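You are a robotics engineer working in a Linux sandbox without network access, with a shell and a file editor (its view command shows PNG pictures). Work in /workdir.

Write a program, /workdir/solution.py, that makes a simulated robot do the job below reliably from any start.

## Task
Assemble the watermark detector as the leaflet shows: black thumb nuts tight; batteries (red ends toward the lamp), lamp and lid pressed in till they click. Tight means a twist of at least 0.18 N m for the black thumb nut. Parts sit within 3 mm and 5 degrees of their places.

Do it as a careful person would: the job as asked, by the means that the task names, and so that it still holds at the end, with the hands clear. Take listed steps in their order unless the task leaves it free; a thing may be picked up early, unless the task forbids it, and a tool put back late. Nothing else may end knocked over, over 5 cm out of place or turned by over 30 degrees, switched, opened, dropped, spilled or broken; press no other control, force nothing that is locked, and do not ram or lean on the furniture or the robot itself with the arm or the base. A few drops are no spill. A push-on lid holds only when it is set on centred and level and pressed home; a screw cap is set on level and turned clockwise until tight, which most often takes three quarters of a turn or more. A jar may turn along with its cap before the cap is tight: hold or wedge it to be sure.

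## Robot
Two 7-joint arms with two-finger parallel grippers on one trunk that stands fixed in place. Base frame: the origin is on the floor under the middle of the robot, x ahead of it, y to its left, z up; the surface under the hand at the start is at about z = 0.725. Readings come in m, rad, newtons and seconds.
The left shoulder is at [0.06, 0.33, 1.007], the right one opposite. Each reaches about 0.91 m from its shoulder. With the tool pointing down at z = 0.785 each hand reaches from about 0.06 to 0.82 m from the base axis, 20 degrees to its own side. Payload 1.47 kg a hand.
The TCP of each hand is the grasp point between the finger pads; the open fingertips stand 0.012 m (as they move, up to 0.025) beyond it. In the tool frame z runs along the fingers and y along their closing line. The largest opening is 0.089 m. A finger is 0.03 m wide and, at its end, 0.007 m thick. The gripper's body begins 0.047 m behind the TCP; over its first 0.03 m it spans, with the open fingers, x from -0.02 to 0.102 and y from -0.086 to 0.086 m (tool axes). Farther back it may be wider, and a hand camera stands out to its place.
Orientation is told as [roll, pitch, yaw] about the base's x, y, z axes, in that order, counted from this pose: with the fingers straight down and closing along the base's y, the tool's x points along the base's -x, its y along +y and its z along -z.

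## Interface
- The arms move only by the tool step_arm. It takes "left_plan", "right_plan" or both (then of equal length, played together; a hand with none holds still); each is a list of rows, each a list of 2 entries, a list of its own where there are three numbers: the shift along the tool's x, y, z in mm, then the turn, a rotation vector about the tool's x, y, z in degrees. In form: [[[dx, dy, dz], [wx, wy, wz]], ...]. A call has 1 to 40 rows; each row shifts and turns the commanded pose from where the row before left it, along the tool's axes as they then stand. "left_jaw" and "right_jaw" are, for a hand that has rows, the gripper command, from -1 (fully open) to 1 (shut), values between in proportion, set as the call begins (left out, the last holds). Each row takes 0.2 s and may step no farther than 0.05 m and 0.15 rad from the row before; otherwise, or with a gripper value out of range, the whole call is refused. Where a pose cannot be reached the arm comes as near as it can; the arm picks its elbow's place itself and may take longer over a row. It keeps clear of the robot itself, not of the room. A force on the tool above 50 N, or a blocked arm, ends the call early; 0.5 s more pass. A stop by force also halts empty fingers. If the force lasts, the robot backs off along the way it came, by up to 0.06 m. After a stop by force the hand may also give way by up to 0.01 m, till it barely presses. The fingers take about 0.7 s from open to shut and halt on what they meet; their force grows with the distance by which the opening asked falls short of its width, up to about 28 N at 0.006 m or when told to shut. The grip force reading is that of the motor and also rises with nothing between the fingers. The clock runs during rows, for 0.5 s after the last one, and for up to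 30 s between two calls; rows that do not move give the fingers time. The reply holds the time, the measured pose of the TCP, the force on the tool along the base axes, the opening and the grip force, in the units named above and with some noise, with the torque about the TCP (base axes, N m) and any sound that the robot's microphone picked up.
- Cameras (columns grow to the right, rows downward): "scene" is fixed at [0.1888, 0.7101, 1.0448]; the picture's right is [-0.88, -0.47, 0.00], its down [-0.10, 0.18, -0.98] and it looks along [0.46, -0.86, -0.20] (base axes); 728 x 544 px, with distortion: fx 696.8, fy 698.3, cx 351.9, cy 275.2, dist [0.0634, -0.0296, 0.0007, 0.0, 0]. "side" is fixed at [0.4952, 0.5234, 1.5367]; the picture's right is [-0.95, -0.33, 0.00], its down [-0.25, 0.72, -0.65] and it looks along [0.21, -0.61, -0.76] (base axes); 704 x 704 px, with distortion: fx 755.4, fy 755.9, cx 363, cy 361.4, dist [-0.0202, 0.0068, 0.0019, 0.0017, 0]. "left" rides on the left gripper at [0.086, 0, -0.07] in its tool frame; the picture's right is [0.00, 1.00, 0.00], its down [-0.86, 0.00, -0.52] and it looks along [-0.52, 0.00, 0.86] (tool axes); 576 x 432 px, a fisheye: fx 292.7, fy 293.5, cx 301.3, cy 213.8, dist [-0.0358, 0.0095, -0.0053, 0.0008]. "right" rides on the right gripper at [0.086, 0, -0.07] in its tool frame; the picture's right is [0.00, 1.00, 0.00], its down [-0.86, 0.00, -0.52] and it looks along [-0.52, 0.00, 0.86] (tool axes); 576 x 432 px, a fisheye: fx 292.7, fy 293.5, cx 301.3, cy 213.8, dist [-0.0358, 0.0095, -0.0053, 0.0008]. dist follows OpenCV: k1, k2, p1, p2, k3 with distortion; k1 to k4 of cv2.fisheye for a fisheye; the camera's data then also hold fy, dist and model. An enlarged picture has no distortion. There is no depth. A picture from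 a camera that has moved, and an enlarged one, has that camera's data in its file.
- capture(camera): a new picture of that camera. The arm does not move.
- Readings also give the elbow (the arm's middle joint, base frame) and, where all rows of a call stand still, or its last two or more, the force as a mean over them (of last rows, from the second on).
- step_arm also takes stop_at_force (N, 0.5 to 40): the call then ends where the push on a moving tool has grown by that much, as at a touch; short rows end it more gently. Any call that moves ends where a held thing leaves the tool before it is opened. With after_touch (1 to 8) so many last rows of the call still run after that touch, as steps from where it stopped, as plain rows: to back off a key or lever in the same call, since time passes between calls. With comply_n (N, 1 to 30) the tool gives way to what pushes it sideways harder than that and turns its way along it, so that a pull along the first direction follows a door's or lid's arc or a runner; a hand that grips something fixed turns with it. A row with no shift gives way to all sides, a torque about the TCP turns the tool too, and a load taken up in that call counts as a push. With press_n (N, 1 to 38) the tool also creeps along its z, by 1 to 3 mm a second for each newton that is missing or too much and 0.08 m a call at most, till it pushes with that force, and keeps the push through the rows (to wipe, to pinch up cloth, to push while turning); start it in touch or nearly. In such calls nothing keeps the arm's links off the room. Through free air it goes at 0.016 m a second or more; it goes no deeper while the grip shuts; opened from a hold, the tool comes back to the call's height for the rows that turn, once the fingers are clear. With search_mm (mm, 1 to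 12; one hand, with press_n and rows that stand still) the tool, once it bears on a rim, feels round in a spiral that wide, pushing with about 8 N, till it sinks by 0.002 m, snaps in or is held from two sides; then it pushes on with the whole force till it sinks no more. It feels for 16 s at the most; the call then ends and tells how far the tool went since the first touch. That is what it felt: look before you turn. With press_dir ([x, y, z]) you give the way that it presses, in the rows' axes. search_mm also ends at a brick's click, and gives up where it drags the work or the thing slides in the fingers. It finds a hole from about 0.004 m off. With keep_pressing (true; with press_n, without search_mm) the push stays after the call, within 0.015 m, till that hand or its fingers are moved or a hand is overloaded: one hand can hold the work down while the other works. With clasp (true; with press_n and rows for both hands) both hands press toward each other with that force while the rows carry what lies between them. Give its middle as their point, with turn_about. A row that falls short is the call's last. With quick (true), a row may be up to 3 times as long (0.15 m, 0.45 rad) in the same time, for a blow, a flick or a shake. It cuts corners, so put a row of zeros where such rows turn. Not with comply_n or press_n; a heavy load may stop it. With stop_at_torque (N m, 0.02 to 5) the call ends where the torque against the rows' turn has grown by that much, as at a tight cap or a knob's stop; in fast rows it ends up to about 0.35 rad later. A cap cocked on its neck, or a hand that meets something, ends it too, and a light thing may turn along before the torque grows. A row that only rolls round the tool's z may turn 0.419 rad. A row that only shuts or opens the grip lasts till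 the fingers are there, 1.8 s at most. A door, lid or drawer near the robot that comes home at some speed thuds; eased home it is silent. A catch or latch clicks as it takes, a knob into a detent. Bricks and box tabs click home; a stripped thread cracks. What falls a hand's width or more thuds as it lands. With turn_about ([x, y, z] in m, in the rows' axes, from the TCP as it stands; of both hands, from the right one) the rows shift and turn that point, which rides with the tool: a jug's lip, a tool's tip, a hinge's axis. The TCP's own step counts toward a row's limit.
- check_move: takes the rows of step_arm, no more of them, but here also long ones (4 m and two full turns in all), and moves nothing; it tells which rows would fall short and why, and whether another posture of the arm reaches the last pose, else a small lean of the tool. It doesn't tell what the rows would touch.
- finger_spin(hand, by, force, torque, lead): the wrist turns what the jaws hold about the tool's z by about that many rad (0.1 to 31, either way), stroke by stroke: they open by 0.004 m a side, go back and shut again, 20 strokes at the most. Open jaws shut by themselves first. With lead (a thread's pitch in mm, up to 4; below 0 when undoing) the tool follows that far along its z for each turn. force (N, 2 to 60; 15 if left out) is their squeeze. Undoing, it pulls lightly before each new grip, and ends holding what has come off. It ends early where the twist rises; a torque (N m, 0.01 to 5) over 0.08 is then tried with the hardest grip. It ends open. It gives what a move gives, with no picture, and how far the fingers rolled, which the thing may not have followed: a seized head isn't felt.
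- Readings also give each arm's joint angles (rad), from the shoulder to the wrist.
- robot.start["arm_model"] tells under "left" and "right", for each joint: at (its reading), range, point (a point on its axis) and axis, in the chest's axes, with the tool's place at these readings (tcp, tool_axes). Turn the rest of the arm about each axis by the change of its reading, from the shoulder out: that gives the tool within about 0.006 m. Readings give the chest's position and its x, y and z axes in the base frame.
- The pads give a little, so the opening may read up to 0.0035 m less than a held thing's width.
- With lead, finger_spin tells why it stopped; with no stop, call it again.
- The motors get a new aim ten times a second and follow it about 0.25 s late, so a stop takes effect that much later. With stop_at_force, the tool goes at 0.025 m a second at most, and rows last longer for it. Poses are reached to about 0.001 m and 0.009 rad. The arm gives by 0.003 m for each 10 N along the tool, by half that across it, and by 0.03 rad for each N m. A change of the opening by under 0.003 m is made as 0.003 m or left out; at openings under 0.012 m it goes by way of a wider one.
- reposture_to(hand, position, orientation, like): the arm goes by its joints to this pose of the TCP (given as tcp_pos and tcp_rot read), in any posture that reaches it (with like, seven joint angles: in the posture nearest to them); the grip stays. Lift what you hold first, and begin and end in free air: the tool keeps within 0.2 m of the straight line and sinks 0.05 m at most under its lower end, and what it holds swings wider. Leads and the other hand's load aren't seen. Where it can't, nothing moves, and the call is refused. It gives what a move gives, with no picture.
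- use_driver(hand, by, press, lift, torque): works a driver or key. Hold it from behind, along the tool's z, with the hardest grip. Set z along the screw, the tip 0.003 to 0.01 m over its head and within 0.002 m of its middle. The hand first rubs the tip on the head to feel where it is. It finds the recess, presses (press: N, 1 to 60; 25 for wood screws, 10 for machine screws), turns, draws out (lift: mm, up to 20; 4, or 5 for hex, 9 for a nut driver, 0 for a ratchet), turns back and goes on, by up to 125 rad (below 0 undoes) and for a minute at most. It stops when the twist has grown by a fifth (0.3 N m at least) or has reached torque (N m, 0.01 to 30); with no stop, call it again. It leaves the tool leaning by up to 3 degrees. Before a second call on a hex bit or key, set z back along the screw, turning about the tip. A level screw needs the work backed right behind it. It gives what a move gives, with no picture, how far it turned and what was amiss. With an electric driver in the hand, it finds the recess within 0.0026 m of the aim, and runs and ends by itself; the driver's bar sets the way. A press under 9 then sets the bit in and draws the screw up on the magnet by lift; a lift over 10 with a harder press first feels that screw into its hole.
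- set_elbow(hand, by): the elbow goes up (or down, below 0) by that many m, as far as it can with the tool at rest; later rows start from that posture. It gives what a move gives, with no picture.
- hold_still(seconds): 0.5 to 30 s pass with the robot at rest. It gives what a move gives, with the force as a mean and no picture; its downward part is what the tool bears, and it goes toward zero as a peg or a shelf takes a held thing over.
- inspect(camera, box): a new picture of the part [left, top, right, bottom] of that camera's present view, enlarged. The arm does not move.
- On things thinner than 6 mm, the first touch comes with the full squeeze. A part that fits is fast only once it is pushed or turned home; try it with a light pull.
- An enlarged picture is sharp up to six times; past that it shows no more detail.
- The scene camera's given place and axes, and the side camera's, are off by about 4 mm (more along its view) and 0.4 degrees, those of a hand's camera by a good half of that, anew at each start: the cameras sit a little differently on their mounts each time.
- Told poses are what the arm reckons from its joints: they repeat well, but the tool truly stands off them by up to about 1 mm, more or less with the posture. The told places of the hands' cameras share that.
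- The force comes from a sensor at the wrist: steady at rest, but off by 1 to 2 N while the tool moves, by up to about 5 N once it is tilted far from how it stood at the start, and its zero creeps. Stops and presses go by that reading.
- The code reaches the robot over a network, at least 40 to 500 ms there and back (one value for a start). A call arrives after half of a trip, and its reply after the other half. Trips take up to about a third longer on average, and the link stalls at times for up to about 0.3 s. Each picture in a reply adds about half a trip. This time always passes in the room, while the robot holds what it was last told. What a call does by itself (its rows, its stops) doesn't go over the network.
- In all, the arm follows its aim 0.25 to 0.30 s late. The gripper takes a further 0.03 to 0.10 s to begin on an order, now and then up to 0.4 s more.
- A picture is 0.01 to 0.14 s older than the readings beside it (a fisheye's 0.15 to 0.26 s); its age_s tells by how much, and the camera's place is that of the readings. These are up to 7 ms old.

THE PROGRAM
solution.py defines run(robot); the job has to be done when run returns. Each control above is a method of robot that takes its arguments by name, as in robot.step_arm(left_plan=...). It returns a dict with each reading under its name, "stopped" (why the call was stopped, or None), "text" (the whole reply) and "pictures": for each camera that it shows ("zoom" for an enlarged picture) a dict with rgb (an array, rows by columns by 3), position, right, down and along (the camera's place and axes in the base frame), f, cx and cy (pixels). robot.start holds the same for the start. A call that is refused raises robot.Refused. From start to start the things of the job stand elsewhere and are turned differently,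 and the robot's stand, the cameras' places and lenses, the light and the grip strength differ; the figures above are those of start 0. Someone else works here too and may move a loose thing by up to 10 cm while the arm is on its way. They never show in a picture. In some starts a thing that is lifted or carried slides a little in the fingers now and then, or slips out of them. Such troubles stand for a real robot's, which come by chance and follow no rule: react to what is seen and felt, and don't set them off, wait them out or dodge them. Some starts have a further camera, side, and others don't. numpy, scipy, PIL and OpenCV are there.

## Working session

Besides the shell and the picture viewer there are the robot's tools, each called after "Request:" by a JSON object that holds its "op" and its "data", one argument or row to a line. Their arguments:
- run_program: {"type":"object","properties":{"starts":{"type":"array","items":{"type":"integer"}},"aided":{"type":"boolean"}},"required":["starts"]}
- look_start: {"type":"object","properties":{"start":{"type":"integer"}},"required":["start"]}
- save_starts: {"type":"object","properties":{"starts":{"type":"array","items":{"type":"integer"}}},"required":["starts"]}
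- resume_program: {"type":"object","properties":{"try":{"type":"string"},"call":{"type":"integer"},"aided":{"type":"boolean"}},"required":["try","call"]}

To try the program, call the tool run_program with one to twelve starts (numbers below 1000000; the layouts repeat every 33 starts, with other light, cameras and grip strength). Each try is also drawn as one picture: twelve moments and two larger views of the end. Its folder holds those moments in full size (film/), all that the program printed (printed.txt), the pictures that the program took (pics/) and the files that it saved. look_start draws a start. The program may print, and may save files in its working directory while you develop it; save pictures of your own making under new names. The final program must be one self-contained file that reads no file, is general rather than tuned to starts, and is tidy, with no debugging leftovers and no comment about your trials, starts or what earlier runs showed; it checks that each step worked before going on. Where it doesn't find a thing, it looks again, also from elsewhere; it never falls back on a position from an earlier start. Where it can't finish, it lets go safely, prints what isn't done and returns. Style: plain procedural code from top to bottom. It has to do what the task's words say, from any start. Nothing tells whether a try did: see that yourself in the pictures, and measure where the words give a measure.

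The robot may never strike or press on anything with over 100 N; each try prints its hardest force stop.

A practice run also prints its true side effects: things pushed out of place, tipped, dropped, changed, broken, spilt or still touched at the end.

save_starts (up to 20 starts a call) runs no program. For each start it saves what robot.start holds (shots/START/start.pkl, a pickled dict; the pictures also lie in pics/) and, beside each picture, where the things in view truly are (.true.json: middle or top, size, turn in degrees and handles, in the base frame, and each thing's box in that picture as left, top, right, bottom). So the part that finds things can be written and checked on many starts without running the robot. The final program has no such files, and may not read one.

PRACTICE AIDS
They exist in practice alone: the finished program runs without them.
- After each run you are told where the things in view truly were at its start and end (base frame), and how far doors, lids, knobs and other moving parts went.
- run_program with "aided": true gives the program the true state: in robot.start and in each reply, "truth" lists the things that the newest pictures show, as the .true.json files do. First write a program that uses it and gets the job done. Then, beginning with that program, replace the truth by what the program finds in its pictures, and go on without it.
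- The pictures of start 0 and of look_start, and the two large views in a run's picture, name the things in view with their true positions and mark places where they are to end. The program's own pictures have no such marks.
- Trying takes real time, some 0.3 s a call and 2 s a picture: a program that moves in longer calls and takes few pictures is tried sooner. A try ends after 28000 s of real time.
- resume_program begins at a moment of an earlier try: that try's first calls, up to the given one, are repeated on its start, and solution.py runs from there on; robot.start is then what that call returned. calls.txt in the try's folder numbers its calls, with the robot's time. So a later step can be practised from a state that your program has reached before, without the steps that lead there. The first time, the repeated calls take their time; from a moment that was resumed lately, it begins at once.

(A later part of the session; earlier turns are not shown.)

Request:
{"op": "run_program", "data": {
  "starts": [0,2,4,5,6,7,8,10,11,13,14,24]
}}

```text
start 0: the program ran to its end; ended at 919 s after 534 calls; force stops 0; side effects: none; picture: runs/026_start0/film.png
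truly, at the start (base frame, m): detector base middle [0.709, -0.027, 0.758], turned 61.0 degrees; stamp plate middle [0.616, -0.217, 0.729], turned -77.0 degrees; clear acrylic block middle [0.681, -0.345, 0.735], turned -122.0 degrees; blue clamp frame middle [0.719, -0.244, 0.74], turned -86.0 degrees; green filter slide middle [0.753, 0.147, 0.756], turned -100.0 degrees; black thumb nut middle [0.537, -0.147, 0.731], turned -176.0 degrees; black thumb nut middle [0.508, 0.021, 0.731], turned -127.0 degrees; orange lamp plug middle [0.591, 0.143, 0.741], turned -43.0 degrees; battery middle [0.72, 0.258, 0.736], turned -118.0 degrees; battery middle [0.767, 0.234, 0.736], turned -118.0 degrees; grey battery lid middle [0.511, 0.117, 0.734], turned 26.0 degrees; battery rest middle [0.743, 0.247, 0.729], turned -118.0 degrees; filter holder middle [0.753, 0.147, 0.735], turned -10.0 degrees; frame rest middle [0.719, -0.244, 0.731], turned -86.0 degrees
truly, at the end (base frame, m): detector base middle [0.628, -0.009, 0.758], turned 106.0 degrees; stamp plate middle [0.611, 0.051, 0.751], turned -74.0 degrees; clear acrylic block middle [0.611, 0.051, 0.765], turned -73.0 degrees; blue clamp frame middle [0.61, 0.05, 0.778], turned -74.0 degrees; green filter slide middle [0.622, 0.013, 0.768], turned -74.0 degrees; black thumb nut middle [0.646, 0.062, 0.787], turned -173.0 degrees; black thumb nut middle [0.575, 0.041, 0.787], turned 163.0 degrees; orange lamp plug middle [0.628, -0.008, 0.763], turned 106.0 degrees; battery middle [0.655, -0.065, 0.754], turned 106.0 degrees; battery middle [0.637, -0.07, 0.754], turned 107.0 degrees; grey battery lid middle [0.646, -0.068, 0.756], turned -74.0 degrees; orange index tab middle [0.57, -0.455, 0.738], turned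 -99.0 degrees; green index tab middle [0.57, -0.52, 0.738], turned -88.0 degrees; purple index tab middle [0.645, -0.455, 0.738], turned -81.0 degrees; red index tab middle [0.645, -0.52, 0.738], turned -83.0 degrees; comb rail middle [0.64, -0.593, 0.759], turned 0.0 degrees
[234 p3] Trouble: the black thumb nut is not where it was
[914 p10] The detector is assembled.

start 2: the program ran to its end; ended at 1014 s after 495 calls; force stops 0; side effects: none; picture: runs/026_start2/film.png
truly, at the start (base frame, m): detector base middle [0.685, 0.091, 0.758], turned -148.0 degrees; stamp plate middle [0.589, -0.06, 0.729], turned -114.0 degrees; clear acrylic block middle [0.505, -0.138, 0.735], turned -106.0 degrees; blue clamp frame middle [0.719, -0.178, 0.74], turned -93.0 degrees; green filter slide middle [0.797, 0.265, 0.756], turned -76.0 degrees; black thumb nut middle [0.582, -0.163, 0.731], turned -97.0 degrees; black thumb nut middle [0.676, -0.045, 0.731], turned 112.0 degrees; orange lamp plug middle [0.647, 0.219, 0.741], turned -85.0 degrees; battery middle [0.757, 0.338, 0.736], turned -93.0 degrees; battery middle [0.808, 0.335, 0.736], turned -93.0 degrees; grey battery lid middle [0.507, -0.003, 0.734], turned -118.0 degrees; battery rest middle [0.782, 0.337, 0.729], turned -93.0 degrees; filter holder middle [0.797, 0.265, 0.735], turned 14.0 degrees; orange index tab middle [0.57, -0.355, 0.738], turned -99.0 degrees; purple index tab middle [0.645, -0.355, 0.738], turned -81.0 degrees; green index tab middle [0.57, -0.42, 0.738], turned -88.0 degrees
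truly, at the end (base frame, m): detector base middle [0.646, 0.09, 0.758], turned -134.0 degrees; stamp plate middle [0.603, 0.045, 0.751], turned 46.0 degrees; clear acrylic block middle [0.603, 0.045, 0.765], turned 45.0 degrees; blue clamp frame middle [0.602, 0.046, 0.778], turned 46.0 degrees; green filter slide middle [0.632, 0.071, 0.775], turned -135.0 degrees; black thumb nut middle [0.576, 0.071, 0.787], turned -98.0 degrees; black thumb nut middle [0.629, 0.019, 0.787], turned -86.0 degrees; orange lamp plug middle [0.646, 0.09, 0.763], turned -135.0 degrees; battery middle [0.683, 0.14, 0.754], turned -135.0 degrees; battery middle [0.696, 0.127, 0.754], turned -135.0 degrees; grey battery lid middle [0.689, 0.134, 0.756], turned -134.0 degrees; green index tab middle [0.57, -0.42, 0.738], turned -88.0 degrees; orange index tab middle [0.57, -0.355, 0.738], turned -99.0 degrees; comb rail middle [0.64, -0.493, 0.759], turned 0.0 degrees; comb rail middle [0.64, -0.537, 0.759], turned 0.0 degrees; red index tab middle [0.645, -0.42, 0.738], turned -83.0 degrees
[1010 p10] The detector is assembled.

start 4: the program ran to its end; ended at 1016 s after 555 calls; force stops 0; side effects: none; picture: runs/026_start4/film.png
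truly, at the start (base frame, m): detector base middle [0.592, 0.015, 0.758], turned -75.0 degrees; stamp plate middle [0.509, -0.162, 0.729], turned -72.0 degrees; clear acrylic block middle [0.49, -0.242, 0.735], turned -74.0 degrees; blue clamp frame middle [0.65, -0.16, 0.74], turned -101.0 degrees; green filter slide middle [0.664, 0.214, 0.756], turned -87.0 degrees; black thumb nut middle [0.415, -0.009, 0.731], turned 179.0 degrees; black thumb nut middle [0.777, -0.231, 0.731], turned -75.0 degrees; orange lamp plug middle [0.443, 0.068, 0.741], turned -65.0 degrees; battery middle [0.621, 0.298, 0.736], turned -81.0 degrees; battery middle [0.672, 0.306, 0.736], turned -81.0 degrees; grey battery lid middle [0.411, 0.209, 0.734], turned 47.0 degrees; frame rest middle [0.65, -0.16, 0.731], turned -101.0 degrees; purple index tab middle [0.545, -0.405, 0.738], turned -81.0 degrees; battery rest middle [0.646, 0.302, 0.729], turned -81.0 degrees; orange index tab middle [0.47, -0.405, 0.738], turned -99.0 degrees; blue index tab middle [0.62, -0.405, 0.738], turned -98.0 degrees
truly, at the end (base frame, m): detector base middle [0.591, 0.015, 0.758], turned -76.0 degrees; stamp plate middle [0.607, -0.045, 0.751], turned -76.0 degrees; clear acrylic block middle [0.607, -0.045, 0.765], turned -76.0 degrees; blue clamp frame middle [0.606, -0.046, 0.778], turned -75.0 degrees; green filter slide middle [0.597, -0.008, 0.768], turned 104.0 degrees; black thumb nut middle [0.571, -0.055, 0.787], turned -149.0 degrees; black thumb nut middle [0.643, -0.036, 0.787], turned 98.0 degrees; orange lamp plug middle [0.592, 0.015, 0.763], turned -76.0 degrees; battery middle [0.567, 0.072, 0.754], turned -75.0 degrees; battery middle [0.586, 0.077, 0.754], turned -76.0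 degrees; grey battery lid middle [0.576, 0.075, 0.756], turned 104.0 degrees; green index tab middle [0.47, -0.47, 0.738], turned -88.0 degrees; orange index tab middle [0.47, -0.405, 0.738], turned -99.0 degrees; comb rail middle [0.54, -0.543, 0.759], turned 0.0 degrees; red index tab middle [0.545, -0.47, 0.738], turned -83.0 degrees; purple index tab middle [0.545, -0.405, 0.738], turned -81.0 degrees
[929 p9] Trouble: the fingers did not close on the grey battery lid
[935 p9] Trouble: the grey battery lid is not where it was
[1011 p10] The detector is assembled.

start 5: the program ran to its end; ended at 840 s after 494 calls; force stops 0; side effects: none; picture: runs/026_start5/film.png
truly, at the start (base frame, m): detector base middle [0.475, 0.005, 0.758], turned -81.0 degrees; stamp plate middle [0.415, -0.196, 0.729], turned -87.0 degrees; clear acrylic block middle [0.542, -0.16, 0.735], turned -69.0 degrees; blue clamp frame middle [0.644, -0.098, 0.74], turned -109.0 degrees; green filter slide middle [0.645, 0.147, 0.756], turned -60.0 degrees; black thumb nut middle [0.678, -0.184, 0.731], turned 109.0 degrees; black thumb nut middle [0.57, -0.27, 0.731], turned 8.0 degrees; orange lamp plug middle [0.397, 0.185, 0.741], turned -95.0 degrees; battery middle [0.543, 0.323, 0.736], turned -86.0 degrees; battery middle [0.595, 0.327, 0.736], turned -86.0 degrees; grey battery lid middle [0.627, 0.022, 0.734], turned -21.0 degrees; battery rest middle [0.568, 0.325, 0.729], turned -86.0 degrees; filter holder middle [0.645, 0.147, 0.735], turned 30.0 degrees; orange index tab middle [0.42, -0.405, 0.738], turned -99.0 degrees; purple index tab middle [0.495, -0.405, 0.738], turned -81.0 degrees; blue index tab middle [0.57, -0.405, 0.738],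 turned -98.0 degrees
truly, at the end (base frame, m): detector base middle [0.475, 0.006, 0.758], turned -81.0 degrees; stamp plate middle [0.485, -0.056, 0.751], turned -81.0 degrees; clear acrylic block middle [0.485, -0.056, 0.765], turned -81.0 degrees; blue clamp frame middle [0.485, -0.056, 0.778], turned 99.0 degrees; green filter slide middle [0.478, -0.018, 0.768], turned -81.0 degrees; black thumb nut middle [0.521, -0.05, 0.787], turned 124.0 degrees; black thumb nut middle [0.448, -0.062, 0.787], turned -87.0 degrees; orange lamp plug middle [0.475, 0.005, 0.763], turned -81.0 degrees; battery middle [0.456, 0.065, 0.754], turned -81.0 degrees; battery middle [0.475, 0.068, 0.754], turned -81.0 degrees; grey battery lid middle [0.465, 0.066, 0.756], turned -81.0 degrees; green index tab middle [0.42, -0.47, 0.738], turned -88.0 degrees; orange index tab middle [0.42, -0.405, 0.738], turned -99.0 degrees; comb rail middle [0.49, -0.543, 0.759], turned 0.0 degrees; red index tab middle [0.495, -0.47, 0.738], turned -83.0 degrees; purple index tab middle [0.495, -0.405, 0.738], turned -81.0 degrees
[740 p8] Trouble: the battery lies otherwise than it seemed
[835 p10] The detector is assembled.

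start 6: the program ran to its end; ended at 1148 s after 513 calls; force stops 0; side effects: none; picture: runs/026_start6/film.png
truly, at the start (base frame, m): detector base middle [0.497, 0.102, 0.758], turned 69.0 degrees; stamp plate middle [0.545, -0.124, 0.729], turned -81.0 degrees; clear acrylic block middle [0.462, -0.186, 0.735], turned -69.0 degrees; blue clamp frame middle [0.668, -0.177, 0.74], turned -66.0 degrees; green filter slide middle [0.662, 0.039, 0.756], turned -127.0 degrees; black thumb nut middle [0.469, -0.049, 0.731], turned 104.0 degrees; black thumb nut middle [0.765, -0.071, 0.731], turned -176.0 degrees; orange lamp plug middle [0.683, 0.112, 0.741], turned -27.0 degrees; battery middle [0.715, 0.232, 0.736], turned -66.0 degrees; battery middle [0.763, 0.253, 0.736], turned -66.0 degrees; grey battery lid middle [0.527, 0.271, 0.734], turned -127.0 degrees; battery rest middle [0.738, 0.242, 0.729], turned -66.0 degrees; frame rest middle [0.668, -0.177, 0.731], turned -66.0 degrees; filter holder middle [0.662, 0.039, 0.735], turned -37.0 degrees; orange index tab middle [0.52, -0.455, 0.738], turned -99.0 degrees
truly, at the end (base frame, m): detector base middle [0.497, 0.103, 0.758], turned 69.0 degrees; stamp plate middle [0.52, 0.16, 0.751], turned 68.0 degrees; clear acrylic block middle [0.52, 0.161, 0.765], turned 69.0 degrees; blue clamp frame middle [0.519, 0.16, 0.778], turned 69.0 degrees; green filter slide middle [0.505, 0.124, 0.768], turned -111.0 degrees; black thumb nut middle [0.554, 0.147, 0.787], turned -104.0 degrees; black thumb nut middle [0.485, 0.174, 0.787], turned -67.0 degrees; orange lamp plug middle [0.497, 0.103, 0.763], turned 69.0 degrees; battery middle [0.484, 0.042, 0.754], turned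 69.0 degrees; battery middle [0.466, 0.049, 0.754], turned 68.0 degrees; grey battery lid middle [0.475, 0.045, 0.758], turned -112.0 degrees; orange index tab middle [0.52, -0.455, 0.738], turned -99.0 degrees; green index tab middle [0.52, -0.52, 0.738], turned -88.0 degrees; purple index tab middle [0.595, -0.455, 0.738], turned -81.0 degrees; red index tab middle [0.595, -0.52, 0.738], turned -83.0 degrees; comb rail middle [0.59, -0.593, 0.759], turned 0.0 degrees
[1143 p10] The detector is assembled.

start 7: the program ran to its end; ended at 793 s after 460 calls; force stops 0; side effects: none; picture: runs/026_start7/film.png
truly, at the start (base frame, m): detector base middle [0.554, 0.089, 0.758], turned -56.0 degrees; stamp plate middle [0.57, -0.08, 0.729], turned -93.0 degrees; clear acrylic block middle [0.574, -0.223, 0.735], turned -92.0 degrees; blue clamp frame middle [0.655, -0.157, 0.74], turned -82.0 degrees; green filter slide middle [0.744, 0.215, 0.756], turned -86.0 degrees; black thumb nut middle [0.69, -0.058, 0.731], turned 40.0 degrees; black thumb nut middle [0.682, -0.264, 0.731], turned -109.0 degrees; orange lamp plug middle [0.645, 0.237, 0.741], turned -78.0 degrees; battery middle [0.709, 0.327, 0.736], turned -88.0 degrees; battery middle [0.76, 0.329, 0.736], turned -88.0 degrees; grey battery lid middle [0.479, 0.312, 0.734], turned 16.0 degrees; frame rest middle [0.655, -0.157, 0.731], turned -82.0 degrees; orange index tab middle [0.52, -0.355, 0.738], turned -99.0 degrees; filter holder middle [0.744, 0.215, 0.735], turned 4.0 degrees; battery rest middle [0.734, 0.328, 0.729], turned -88.0 degrees; purple index tab middle [0.595, -0.355, 0.738], turned -82.0 degrees
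truly, at the end (base frame, m): detector base middle [0.556, 0.09, 0.758], turned -56.0 degrees; stamp plate middle [0.591, 0.038, 0.751], turned -56.0 degrees; clear acrylic block middle [0.591, 0.038, 0.765], turned -56.0 degrees; blue clamp frame middle [0.591, 0.038, 0.778], turned -55.0 degrees; green filter slide middle [0.57, 0.07, 0.768], turned -56.0 degrees; black thumb nut middle [0.622, 0.058, 0.787], turned -3.0 degrees; black thumb nut middle [0.56, 0.017, 0.787], turned -62.0 degrees; orange lamp plug middle [0.556, 0.09, 0.763], turned -56.0 degrees; battery middle [0.514, 0.136, 0.754], turned -56.0 degrees; battery middle [0.53, 0.146, 0.754], turned -57.0 degrees; grey battery lid middle [0.522, 0.141, 0.758], turned -56.0 degrees; green index tab middle [0.52, -0.42, 0.738], turned -88.0 degrees; orange index tab middle [0.52, -0.355, 0.738], turned -99.0 degrees; comb rail middle [0.59, -0.493, 0.759], turned 0.0 degrees; comb rail middle [0.59, -0.537, 0.759], turned 0.0 degrees; red index tab middle [0.595, -0.42, 0.738], turned -83.0 degrees
[790 p10] The detector is assembled.

start 8: the program ran to its end; ended at 1067 s after 560 calls; force stops 0; side effects: none; picture: runs/026_start8/film.png
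truly, at the start (base frame, m): detector base middle [0.671, -0.03, 0.758], turned -3.0 degrees; stamp plate middle [0.649, -0.132, 0.729], turned -71.0 degrees; clear acrylic block middle [0.55, -0.134, 0.735], turned -111.0 degrees; blue clamp frame middle [0.755, -0.203, 0.74], turned -99.0 degrees; green filter slide middle [0.778, 0.071, 0.756], turned -107.0 degrees; black thumb nut middle [0.598, -0.251, 0.731], turned 180.0 degrees; black thumb nut middle [0.622, -0.322, 0.731], turned -121.0 degrees; orange lamp plug middle [0.656, 0.197, 0.741], turned -78.0 degrees; battery middle [0.681, 0.32, 0.736], turned -88.0 degrees; battery middle [0.733, 0.322, 0.736], turned -88.0 degrees; grey battery lid middle [0.598, 0.116, 0.734], turned -63.0 degrees; battery rest middle [0.706, 0.321, 0.729], turned -88.0 degrees
truly, at the end (base frame, m): detector base middle [0.612, -0.027, 0.758], turned -4.0 degrees; stamp plate middle [0.675, -0.032, 0.751], turned 176.0 degrees; clear acrylic block middle [0.675, -0.032, 0.765], turned -4.0 degrees; blue clamp frame middle [0.675, -0.033, 0.778], turned -4.0 degrees; green filter slide middle [0.636, -0.029, 0.768], turned 176.0 degrees; black thumb nut middle [0.672, -0.069, 0.787], turned 59.0 degrees; black thumb nut middle [0.677, 0.005, 0.787], turned 63.0 degrees; orange lamp plug middle [0.612, -0.027, 0.763], turned -4.0 degrees; battery middle [0.551, -0.013, 0.754], turned -5.0 degrees; battery middle [0.55, -0.032, 0.754], turned -4.0 degrees; grey battery lid middle [0.551, -0.023, 0.756], turned -4.0 degrees; green index tab middle [0.62, -0.47, 0.738], turned -88.0 degrees; orange index tab middle [0.62, -0.405, 0.738], turned -99.0 degrees; comb rail middle [0.69, -0.543, 0.759], turned 0.0 degrees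; red index tab middle [0.695, -0.47, 0.738], turned -83.0 degrees; purple index tab middle [0.695, -0.405, 0.738], turned -81.0 degrees
[266 p3] Trouble: the fingers did not close on the black thumb nut
[273 p3] Trouble: the black thumb nut is not where it was
[919 p8] Trouble: the battery lies otherwise than it seemed
[1063 p10] The detector is assembled.

start 10: the program ran to its end; ended at 1203 s after 702 calls; force stops 0; side effects: none; picture: runs/026_start10/film.png
truly, at the start (base frame, m): detector base middle [0.546, 0.094, 0.758], turned 104.0 degrees; stamp plate middle [0.499, -0.108, 0.729], turned -66.0 degrees; clear acrylic block middle [0.602, -0.236, 0.735], turned -134.0 degrees; blue clamp frame middle [0.67, -0.101, 0.74], turned -91.0 degrees; green filter slide middle [0.76, 0.24, 0.756], turned -85.0 degrees; black thumb nut middle [0.704, -0.19, 0.731], turned 55.0 degrees; black thumb nut middle [0.703, 0.02, 0.731], turned -74.0 degrees; orange lamp plug middle [0.693, 0.175, 0.741], turned -92.0 degrees; battery middle [0.647, 0.341, 0.736], turned -102.0 degrees; battery middle [0.697, 0.329, 0.736], turned -102.0 degrees; grey battery lid middle [0.536, 0.318, 0.734], turned -27.0 degrees; orange index tab middle [0.52, -0.355, 0.738], turned -99.0 degrees; frame rest middle [0.67, -0.101, 0.731], turned -91.0 degrees
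truly, at the end (base frame, m): detector base middle [0.542, 0.097, 0.758], turned 101.0 degrees; stamp plate middle [0.531, 0.159, 0.751], turned 101.0 degrees; clear acrylic block middle [0.531, 0.158, 0.765], turned 101.0 degrees; blue clamp frame middle [0.531, 0.159, 0.778], turned -79.0 degrees; green filter slide middle [0.538, 0.121, 0.768], turned -79.0 degrees; black thumb nut middle [0.567, 0.166, 0.787], turned -6.0 degrees; black thumb nut middle [0.494, 0.152, 0.787], turned 127.0 degrees; orange lamp plug middle [0.542, 0.098, 0.763], turned 101.0 degrees; battery middle [0.544, 0.035, 0.754], turned 101.0 degrees; battery middle [0.563, 0.039, 0.754], turned 100.0 degrees; grey battery lid middle [0.554, 0.037, 0.756], turned -79.0 degrees; green index tab middle [0.52, -0.42, 0.738], turned -88.0 degrees; orange index tab middle [0.52, -0.355, 0.738], turned -99.0 degrees; comb rail middle [0.59, -0.493, 0.759], turned 0.0 degrees; comb rail middle [0.59, -0.537, 0.759], turned 0.0 degrees; red index tab middle [0.595, -0.42, 0.738], turned -83.0 degrees
[234 p2] Trouble: the right hand was stopped on its way (stopped in row 7 (right hand): the held thing left the tool; the commanded pose is now the measured one)
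[248 p2] Trouble: the blue clamp frame is not where it was
[1072 p8] Trouble: the battery does not go into its seat
[1199 p10] The detector is assembled.

start 11: the program ran to its end; ended at 966 s after 560 calls; force stops 0; side effects: none; picture: runs/026_start11/film.png
truly, at the start (base frame, m): detector base middle [0.618, -0.06, 0.758], turned -180.0 degrees; stamp plate middle [0.605, -0.308, 0.729], turned -100.0 degrees; clear acrylic block middle [0.698, -0.358, 0.735], turned -82.0 degrees; blue clamp frame middle [0.699, -0.278, 0.74], turned -94.0 degrees; green filter slide middle [0.778, -0.004, 0.756], turned -104.0 degrees; black thumb nut middle [0.509, -0.174, 0.731], turned 120.0 degrees; black thumb nut middle [0.593, -0.21, 0.731], turned 125.0 degrees; orange lamp plug middle [0.75, 0.065, 0.741], turned -41.0 degrees; battery middle [0.69, 0.216, 0.736], turned -87.0 degrees; battery middle [0.742, 0.218, 0.736], turned -87.0 degrees; grey battery lid middle [0.526, 0.058, 0.734], turned 16.0 degrees; frame rest middle [0.699, -0.278, 0.731], turned -94.0 degrees; orange index tab middle [0.57, -0.505, 0.738], turned -99.0 degrees; purple index tab middle [0.645, -0.505, 0.738], turned -81.0 degrees; blue index tab middle [0.72, -0.505, 0.738], turned -98.0 degrees; green index tab middle [0.57, -0.57, 0.738], turned -88.0 degrees
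truly, at the end (base frame, m): detector base middle [0.557, -0.041, 0.758], turned -165.0 degrees; stamp plate middle [0.497, -0.057, 0.751], turned 15.0 degrees; clear acrylic block middle [0.497, -0.057, 0.765], turned 15.0 degrees; blue clamp frame middle [0.497, -0.057, 0.778], turned 15.0 degrees; green filter slide middle [0.535, -0.048, 0.768], turned 15.0 degrees; black thumb nut middle [0.506, -0.093, 0.787], turned -41.0 degrees; black thumb nut middle [0.487, -0.022, 0.787], turned -46.0 degrees; orange lamp plug middle [0.557, -0.041, 0.763], turned -165.0 degrees; battery middle [0.619, -0.035, 0.754], turned -165.0 degrees; battery middle [0.614, -0.016, 0.754], turned -165.0 degrees; grey battery lid middle [0.617, -0.026, 0.756], turned 15.0 degrees; orange index tab middle [0.57, -0.505, 0.738], turned -99.0 degrees; green index tab middle [0.57, -0.57, 0.738], turned -88.0 degrees; purple index tab middle [0.645, -0.505, 0.738], turned -81.0 degrees; red index tab middle [0.645, -0.57, 0.738], turned -83.0 degrees; comb rail middle [0.64, -0.643, 0.759], turned 0.0 degrees
[678 p5] Trouble: the green filter slide does not sit in its place
[961 p10] The detector is assembled.

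start 13: the program ran to its end; ended at 925 s after 574 calls; force stops 0; side effects: none; picture: runs/026_start13/film.png
truly, at the start (base frame, m): detector base middle [0.559, 0.051, 0.758], turned -40.0 degrees; stamp plate middle [0.478, -0.177, 0.729], turned -50.0 degrees; clear acrylic block middle [0.49, -0.255, 0.735], turned -116.0 degrees; blue clamp frame middle [0.713, -0.125, 0.74], turned -107.0 degrees; green filter slide middle [0.726, 0.2, 0.756], turned -88.0 degrees; black thumb nut middle [0.662, -0.247, 0.731], turned -132.0 degrees; black thumb nut middle [0.726, -0.255, 0.731], turned 58.0 degrees; orange lamp plug middle [0.73, 0.077, 0.741], turned -87.0 degrees; battery middle [0.69, 0.269, 0.736], turned -66.0 degrees; battery middle [0.738, 0.29, 0.736], turned -66.0 degrees; grey battery lid middle [0.583, 0.318, 0.734], turned 36.0 degrees; orange index tab middle [0.52, -0.405, 0.738], turned -99.0 degrees; frame rest middle [0.713, -0.125, 0.731], turned -107.0 degrees; purple index tab middle [0.595, -0.405, 0.738], turned -81.0 degrees; green index tab middle [0.52, -0.47, 0.738], turned -88.0 degrees; battery rest middle [0.713, 0.279, 0.729], turned -66.0 degrees
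truly, at the end (base frame, m): detector base middle [0.559, 0.05, 0.758], turned -41.0 degrees; stamp plate middle [0.606, 0.008, 0.751], turned -41.0 degrees; clear acrylic block middle [0.606, 0.008, 0.765], turned -41.0 degrees; blue clamp frame middle [0.605, 0.009, 0.778], turned -41.0 degrees; green filter slide middle [0.576, 0.034, 0.768], turned 139.0 degrees; black thumb nut middle [0.582, -0.019, 0.787], turned 22.0 degrees; black thumb nut middle [0.63, 0.037, 0.787], turned 91.0 degrees; orange lamp plug middle [0.559, 0.05, 0.763], turned -41.0 degrees; battery middle [0.519, 0.097, 0.754], turned -42.0 degrees; battery middle [0.506, 0.083, 0.755], turned -40.0 degrees; grey battery lid middle [0.513, 0.09, 0.758], turned -41.0 degrees; green index tab middle [0.52, -0.47, 0.738], turned -88.0 degrees; orange index tab middle [0.52, -0.405, 0.738], turned -99.0 degrees; comb rail middle [0.59, -0.543, 0.759], turned 0.0 degrees; red index tab middle [0.595, -0.47, 0.738], turned -83.0 degrees; purple index tab middle [0.595, -0.405, 0.738], turned -81.0 degrees
[920 p10] The detector is assembled.

start 14: the program ran to its end; ended at 905 s after 505 calls; force stops 0; side effects: none; picture: runs/026_start14/film.png
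truly, at the start (base frame, m): detector base middle [0.602, -0.037, 0.758], turned -177.0 degrees; stamp plate middle [0.623, -0.162, 0.729], turned -88.0 degrees; clear acrylic block middle [0.626, -0.254, 0.735], turned -108.0 degrees; blue clamp frame middle [0.729, -0.182, 0.74], turned -110.0 degrees; green filter slide middle [0.654, 0.077, 0.756], turned -108.0 degrees; black thumb nut middle [0.546, -0.191, 0.731], turned -54.0 degrees; black thumb nut middle [0.544, -0.246, 0.731], turned 98.0 degrees; orange lamp plug middle [0.778, 0.197, 0.741], turned -81.0 degrees; battery middle [0.64, 0.306, 0.736], turned -125.0 degrees; battery middle [0.683, 0.276, 0.736], turned -125.0 degrees; grey battery lid middle [0.523, 0.095, 0.734], turned 84.0 degrees; orange index tab middle [0.57, -0.405, 0.738], turned -99.0 degrees; purple index tab middle [0.645, -0.405, 0.738], turned -81.0 degrees; green index tab middle [0.57, -0.47, 0.738], turned -88.0 degrees; battery rest middle [0.661, 0.292, 0.729], turned -125.0 degrees; frame rest middle [0.729, -0.182, 0.731], turned -110.0 degrees
truly, at the end (base frame, m): detector base middle [0.602, -0.038, 0.758], turned -177.0 degrees; stamp plate middle [0.54, -0.041, 0.751], turned 4.0 degrees; clear acrylic block middle [0.539, -0.041, 0.765], turned -176.0 degrees; blue clamp frame middle [0.539, -0.042, 0.778], turned 4.0 degrees; green filter slide middle [0.578, -0.039, 0.768], turned 4.0 degrees; black thumb nut middle [0.537, -0.005, 0.787], turned 179.0 degrees; black thumb nut middle [0.541, -0.078, 0.787], turned -109.0 degrees; orange lamp plug middle [0.601, -0.038, 0.763], turned -177.0 degrees; battery middle [0.662, -0.025, 0.754], turned -177.0 degrees; battery middle [0.664, -0.044, 0.754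], turned -177.0 degrees; grey battery lid middle [0.663, -0.034, 0.758], turned 3.0 degrees; green index tab middle [0.57, -0.47, 0.738], turned -88.0 degrees; orange index tab middle [0.57, -0.405, 0.738], turned -99.0 degrees; comb rail middle [0.64, -0.543, 0.759], turned 0.0 degrees; red index tab middle [0.645, -0.47, 0.738], turned -83.0 degrees; purple index tab middle [0.645, -0.405, 0.738], turned -81.0 degrees
[901 p10] The detector is assembled.

start 24: the program ran to its end; ended at 789 s after 416 calls; force stops 0; side effects: none; picture: runs/026_start24/film.png
truly, at the start (base frame, m): detector base middle [0.459, 0.079, 0.758], turned 20.0 degrees; stamp plate middle [0.46, -0.136, 0.729], turned -55.0 degrees; clear acrylic block middle [0.357, -0.169, 0.735], turned -96.0 degrees; blue clamp frame middle [0.599, -0.07, 0.74], turned -63.0 degrees; green filter slide middle [0.614, 0.291, 0.756], turned -115.0 degrees; black thumb nut middle [0.576, -0.146, 0.731], turned 3.0 degrees; black thumb nut middle [0.463, -0.038, 0.731], turned 83.0 degrees; orange lamp plug middle [0.628, 0.127, 0.741], turned -95.0 degrees; battery middle [0.446, 0.324, 0.736], turned -79.0 degrees; battery middle [0.497, 0.334, 0.736], turned -79.0 degrees; grey battery lid middle [0.366, 0.239, 0.734], turned 11.0 degrees; filter holder middle [0.614, 0.291, 0.735], turned -25.0 degrees; battery rest middle [0.47, 0.329, 0.729], turned -79.0 degrees; frame rest middle [0.599, -0.07, 0.731], turned -63.0 degrees; purple index tab middle [0.495, -0.355, 0.738], turned -81.0 degrees; orange index tab middle [0.42, -0.355, 0.738], turned -99.0 degrees
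truly, at the end (base frame, m): detector base middle [0.462, 0.08, 0.758], turned 19.0 degrees; stamp plate middle [0.521, 0.101, 0.751], turned 19.0 degrees; clear acrylic block middle [0.521, 0.101, 0.765], turned -161.0 degrees; blue clamp frame middle [0.521, 0.102, 0.778], turned -161.0 degrees; green filter slide middle [0.631, 0.183, 0.727], turned 36.0 degrees; black thumb nut middle [0.509, 0.136, 0.787], turned 72.0 degrees; black thumb nut middle [0.533, 0.066, 0.787], turned -36.0 degrees; orange lamp plug middle [0.628, 0.127, 0.741], turned -95.0 degrees; battery middle [0.446, 0.324, 0.736], turned -79.0 degrees; battery middle [0.497, 0.334, 0.736], turned -79.0 degrees; grey battery lid middle [0.366, 0.239, 0.734], turned 11.0 degrees; green index tab middle [0.42, -0.42, 0.738], turned -88.0 degrees; comb rail middle [0.49, -0.493, 0.759], turned 0.0 degrees; orange index tab middle [0.42, -0.355, 0.738], turned -99.0 degrees; comb rail middle [0.49, -0.537, 0.759], turned 0.0 degrees; red index tab middle [0.495, -0.42, 0.738], turned -83.0 degrees
[688 p5] Trouble: the left hand was stopped on its way (stopped in row 6 (left hand): the held thing left the tool; the commanded pose is now the measured one)
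[720 p5] Trouble: the green filter slide is not where it was
[750 p5] Trouble: the green filter slide is not where it was
[781 p5] Trouble: the green filter slide is not where it was
[781 p5] Not done: green filter slide, orange lamp plug, battery, battery, grey battery lid
```

```bash
cd /workdir && ls && wc -l src/*.py && ls runs | tail -20 && df -h . | tail -1
```

```text
__pycache__
body.py
build.sh
dev.py
dv.py
exp.py
exp2.py
exp3.py
exp4.py
expA.py
expB.py
fitbase.py
fitparts.py
fitparts2.py
lib0.py
mont.py
ortho.py
pics
runs
shots
solution.py
src
src_ctx2
start0
sub.py
t1.py
t10.py
t11.py
t12.py
t13.py
t2.py
t3.py
t4.py
t5.py
t6.py
t7.py
t8.py
t9.py
tab.py
vis.py
   78 src/a_head.py
  150 src/b_models.py
  276 src/c_vision.py
  245 src/d_motion.py
  320 src/e_plan.py
  157 src/f_find.py
  381 src/g_job.py
  209 src/x_debug.py
 1816 total
022_start3
022_start5
023_start5
024_start5
025_start0
025_start24
025_start3
025_start5
026_start0
026_start10
026_start11
026_start13
026_start14
026_start2
026_start24
026_start4
026_start5
026_start6
026_start7
026_start8
/dev/vda        252G  4.0G   78G   5% /
```

```bash
cd /workdir && cat src/a_head.py src/b_models.py
```

```text
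"""Assembles the watermark detector in the order of its leaflet.

Everything is found with the two hand cameras, by fitting the outlines of simple solid models to the pictures.
Poses are 4 x 4 matrices in the robot's base frame, in metres; the models are written in millimetres.
"""
from collections import namedtuple
from itertools import product
from types import SimpleNamespace

import cv2
import numpy as np
from numpy.linalg import inv, norm
from scipy.ndimage import (binary_erosion, binary_opening, distance_transform_edt, gaussian_filter1d, grey_closing,
                           label, maximum_filter, minimum_filter1d)
from scipy.optimize import least_squares
from scipy.spatial.transform import Rotation

MM = 1e-3
DEG = np.pi / 180
TABLE = 0.725
UP = np.array([0.0, 0.0, 1.0])
HANDS = ("left", "right")


class Trouble(Exception):
    """A step did not work out; the text says why."""


# ---------------------------------------------------------------- poses

def unit(v):
    return v / np.maximum(norm(v, axis=-1, keepdims=True), 1e-12)


def pose(position=(0, 0, 0), yaw=0.0, pitch=0.0, roll=0.0):
    T = np.eye(4)
    T[:3, :3] = Rotation.from_euler("xyz", [roll, pitch, yaw]).as_matrix()
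    T[:3, 3] = position
    return T


def shifted(T, by):
    T = T.copy()
    T[:3, 3] += by
    return T


def twist(x):
    T = np.eye(4)
    T[:3, :3] = Rotation.from_rotvec(x[3:]).as_matrix()
    T[:3, 3] = x[:3]
    return T


def untwist(T):
    return np.r_[T[:3, 3], Rotation.from_matrix(T[:3, :3]).as_rotvec()]


def apply(T, points):
    return np.asarray(points) @ T[:3, :3].T + T[:3, 3]


def wrap(angle):
    return (angle + np.pi) % (2 * np.pi) - np.pi


def heading(T):
    return np.arctan2(T[1, 0], T[0, 0])


def at_height(T, z):
    return shifted(T, UP * (z - T[2, 3]))


def dot(a, b):
    return (a * b).sum(-1, keepdims=True)


# ---------------------------------------------------------------- models

Solid = namedtuple("Solid", "centre half colour bevel axis")

# Colours as offsets from the table's green: log red/green, log blue/green, log brightness, and their leeway.
COLOURS = {
    "table": (0.0, 0.0, -0.1, 0.06, 0.6), "white": (0.21, 0.03, 0.45, 0.07, 0.4),
    "black": (0.15, 0.15, -0.9, 0.12, 0.45), "red": (1.0, 0.1, -0.7, 0.4, 0.6),
    "steel": (0.14, 0.13, 0.0, 0.15, 1.0), "grey": (0.14, 0.12, 0.2, 0.06, 0.45),
    "teal": (-0.2, 0.17, 0.15, 0.3, 0.5), "paper": (0.14, 0.1, 0.55, 0.15, 0.4),
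    "clear": (0.025, 0.09, 0.12, 0.04, 0.3), "blue": (0.0, 0.43, -0.35, 0.12, 0.45),
    "navy": (-0.05, 0.5, -0.6, 0.16, 0.5), "nut": (0.15, 0.13, -0.6, 0.07, 0.4),
    "green": (-0.3, -0.3, -0.15, 0.17, 0.5), "orange": (0.72, -0.5, -0.1, 0.2, 0.5),
    "slate": (0.08, 0.19, -0.1, 0.06, 0.45), "wood": (0.5, -0.23, -0.25, 0.15, 0.5),
    "shadow": (0.15, 0.15, -1.5, 0.3, 0.9), "open": (0.0, 0.0, 0.0, 9.0, 9.0),
    "finger": (0.15, 0.15, -1.3, 0.15, 0.6), "amber": (0.76, -0.6, -0.2, 0.36, 0.7),
}
COLOUR_INDEX = {name: i for i, name in enumerate(COLOURS)}
COLOUR_TABLE = np.array(list(COLOURS.values()), np.float32)


def box(u, v, w, colour, bevel=0.5):
    span = np.array([sorted(u), sorted(v), sorted(w)], float) * MM
    return Solid(span.mean(1), (span[:, 1] - span[:, 0]) / 2, COLOUR_INDEX[colour], bevel * MM, None)


def rod(centre, axis, radius, length, colour, bevel=0.5):
    half = np.full(3, radius * MM)
    half[axis] = length * MM / 2
    return Solid(np.array(centre, float) * MM, half, COLOUR_INDEX[colour], bevel * MM, axis)


def skeleton(solids, spacing=2.0 * MM):
    """Points along the solids' edges: place, direction, the two faces' normals, rounding, side, owner."""
    rows, E = [], np.eye(3)
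    for i, s in enumerate(solids):
        inner = s.half - s.bevel
        for a in range(3) if s.axis is None else [s.axis]:
            b, c = (a + 1) % 3, (a + 2) % 3
            n = int(max(2 * inner[a] / spacing, min(2.2 * inner[a] / MM, 3)))
            along = ((np.arange(n) + 0.5) / max(n, 1) * 2 - 1) * inner[a]
            if s.axis is None:
                for sb, sc, t in product((-1, 1), (-1, 1), along):
                    place = s.centre + E[a] * t + E[b] * sb * inner[b] + E[c] * sc * inner[c]
                    rows.append(np.r_[place, E[a], E[b] * sb, E[c] * sc, s.bevel, 0, i])
                continue
            for side, t in product((-1, 1), along):
                rows.append(np.r_[s.centre + E[a] * t, E[a], E[b], E[c], s.half[b], side, i])
            count = max(14, int(2 * np.pi * inner[b] / spacing))
            for side, t in product((-1, 1), np.arange(count) * 2 * np.pi / count):
                out = E[b] * np.cos(t) + E[c] * np.sin(t)
                place = s.centre + E[a] * side * inner[a] + out * inner[b]
                rows.append(np.r_[place, np.cross(E[a], out), out, E[a] * side, s.bevel, 0, i])
    return np.array(rows)


def model(name, size, cues, solids, creases=False, period=180, marks=()):
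    """cues: the colours that give it away from afar; period: the turn about z, in degrees, that leaves it the same;
    marks: printed spots that tell its way round."""
    return SimpleNamespace(name=name, half=np.array(size) * MM / 2, cues=cues, solids=solids, edges=skeleton(solids),
                           creases=creases, period=period * DEG, marks=marks)


PLATE = 22.0
TRAY, SOCKET, SLOT, POCKET = -61.5, -1.5, 23.5, 62.5
POST, POST_TOP = 37.0, 66.0


def base_solids():
    """The base in its own frame: x runs from the battery tray to the posts, z starts at its foot."""
    def wall(middle, u, v, height):
        return box((middle + u[0], middle + u[1]), v, (PLATE, PLATE + height), "black")

    solids = [box((-102.5, 102.5), (-52, 52), (2.7, PLATE), "white", 2.2), wall(TRAY, (-26, 26), (-2, 2), 7),
              box((-47.5, -31.5), (-45, -35), (PLATE, PLATE + 3), "red", 0.7)]
    for s in (-1, 1):
        solids += [wall(TRAY, (25.5 * s, 28.5 * s), (-20, 20), 9), wall(TRAY, (-26, 26), (17 * s, 20 * s), 7),
                   wall(SOCKET, (11.4 * s, 14.4 * s), (-18.4, 18.4), 6),
                   wall(SOCKET, (-12, 12), (15.4 * s, 18.4 * s), 6),
                   wall(SLOT, (-5.4, 5.4), (24.4 * s, 27.4 * s), 16),
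                   wall(POCKET, (-23.4, 23.4), (24.4 * s, 27.4 * s), 16),
                   rod((POCKET, POST * s, (PLATE + POST_TOP) / 2), 2, 3, POST_TOP - PLATE, "steel", 1)]
        for t in (-1, 1):
            solids += [wall(SLOT, (2.4 * t, 5.4 * t), (20 * s, 25 * s), 16),
                       wall(POCKET, (20.4 * t, 23.4 * t), (18 * s, 25 * s), 16)]
    return solids


BASE = model("detector base", (205, 104, 44), ["white"], base_solids(), period=360)
STAMP = model("stamp plate", (40, 48, 8), ["grey", "paper"], [
    box((-20, 20), (-24, 24), (-4, 4), "grey"), box((-13, 13), (-15.5, 15.5), (4, 4.05), "paper", 0),
    box((-11.2, 11.2), (-13.4, 13.4), (4.05, 4.1), "teal", 0)], creases=True)
BLOCK = model("clear acrylic block", (40, 48, 20), ["clear"], [
    box((-20, 20), (-24, 24), (-10, 10), "clear", 0.4)], creases=True)
FRAME = model("blue clamp frame", (48, 94, 6), ["blue"], [
    box((-24, 24), (-47, 47), (-3, 3), "blue", 0.3), rod((0, 0, 3), 2, 18, 0.05, "open", 0),
    rod((0, -POST, 3), 2, 3.75, 0.05, "open", 0), rod((0, POST, 3), 2, 3.75, 0.05, "open", 0)])
NUT = model("black thumb nut", (26, 26, 13), ["nut"], [
    rod((0, 0, 2), 2, 13.3, 9, "nut", 0.3), rod((0, 0, 6.5), 2, 3.3, 0.05, "shadow", 0),
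    rod((0, 0, -4.5), 2, 7.5, 4, "nut", 0.3)], period=0)
FILTER = model("green filter slide", (4, 48, 42), ["green", "wood"], [
    box((-2, 2), (-24, 24), (7.1, 21), "green"), box((-2, 2), (-24, 24), (-21, -14.8), "green"),
    box((-2, 2), (-24, -18), (-16, 8), "green"), box((-2, 2), (18, 24), (-16, 8), "green"),
    box((-0.3, 0.3), (-19, 19), (-16, 8), "open", 0)], creases=True)
LAMP = model("orange lamp plug", (22, 30, 32), ["orange"], [
    box((-11, 11), (-15, 15), (-16, 16), "amber", 1.5), rod((12.6, 0, 3.3), 0, 7.7, 3.3, "white", 1.5)], period=360,
    marks=[((-4, s * 4.5, 16), "black") for s in (-1, 1)] + [((4, s * 4.5, 16), "orange") for s in (-1, 1)])
BATTERY = model("battery", (50, 14, 14), ["navy", "red"], [
    rod((-7, 0, 0), 0, 7, 36, "navy"), rod((17.4, 0, 0), 0, 7, 12.8, "red"),
    rod((24.4, 0, 0), 0, 2.5, 1.2, "steel", 0.3)], period=360)
LID = model("grey battery lid", (64, 47, 19), ["slate"], [
    box((-32, 32), (-23.5, 23.5), (-9, 9.6), "slate", 0.4)], creases=True)
FILTER_HOLDER = [box((2.5 * s, 20 * s), (-30, 30), (-31, -11), "wood") for s in (-1, 1)]
STANDS = {FRAME.name: [box((-34, 34), (-31, 31), (-15, -3), "wood")], FILTER.name: FILTER_HOLDER,
          BATTERY.name: [box((-18, 18), (-27, 27), (-11, -3), "wood")]}


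def lying(height, pitch=0, roll=0):
    return pose((0, 0, TABLE + height * MM), 0, pitch * DEG, roll * DEG)


# The ways in which each thing may lie, the usual one first.
RESTINGS = {
    BASE.name: [lying(0)], STAMP.name: [lying(4)], BLOCK.name: [lying(10)], FRAME.name: [lying(15), lying(3)],
    NUT.name: [lying(6.5)], FILTER.name: [lying(31), lying(21)], LAMP.name: [lying(16)],
    BATTERY.name: [lying(11), lying(7)], LID.name: [lying(9.5)],
}


def half_height(thing, T):
    return np.abs(T[2, :3]) @ thing.half


def reach_of_tips(gap):
    """How far the fingertips stand beyond the TCP at this opening."""
    return np.sqrt(0.055 ** 2 - (gap / 2 - 0.009) ** 2) - 0.030


def gripper(gap):
    """The hand's solids in the tool frame."""
    tip, pad = reach_of_tips(gap) / MM, gap / 2 / MM
    solids = [box((-27, 27), (-52, 52), (-150, -47), "finger"), box((-56, -27), (-20, 20), (-120, -80), "finger")]
    for s in (-1, 1):
        solids += [box((-15.5, 15.5), (pad * s, (pad + 7) * s), (tip - 38, tip), "finger"),
                   box((-9, 9), ((pad + 7) * s, (pad + 13.5) * s), (tip - 38, tip - 7), "finger"),
                   box((-15, 15), ((pad + 3) * s, (pad + 19) * s), (tip - 68, tip - 38), "finger"),
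                   box((-7, 7), ((pad + 19) * s, (pad + 48) * s), (tip - 90, tip - 52), "finger")]
    return solids
```

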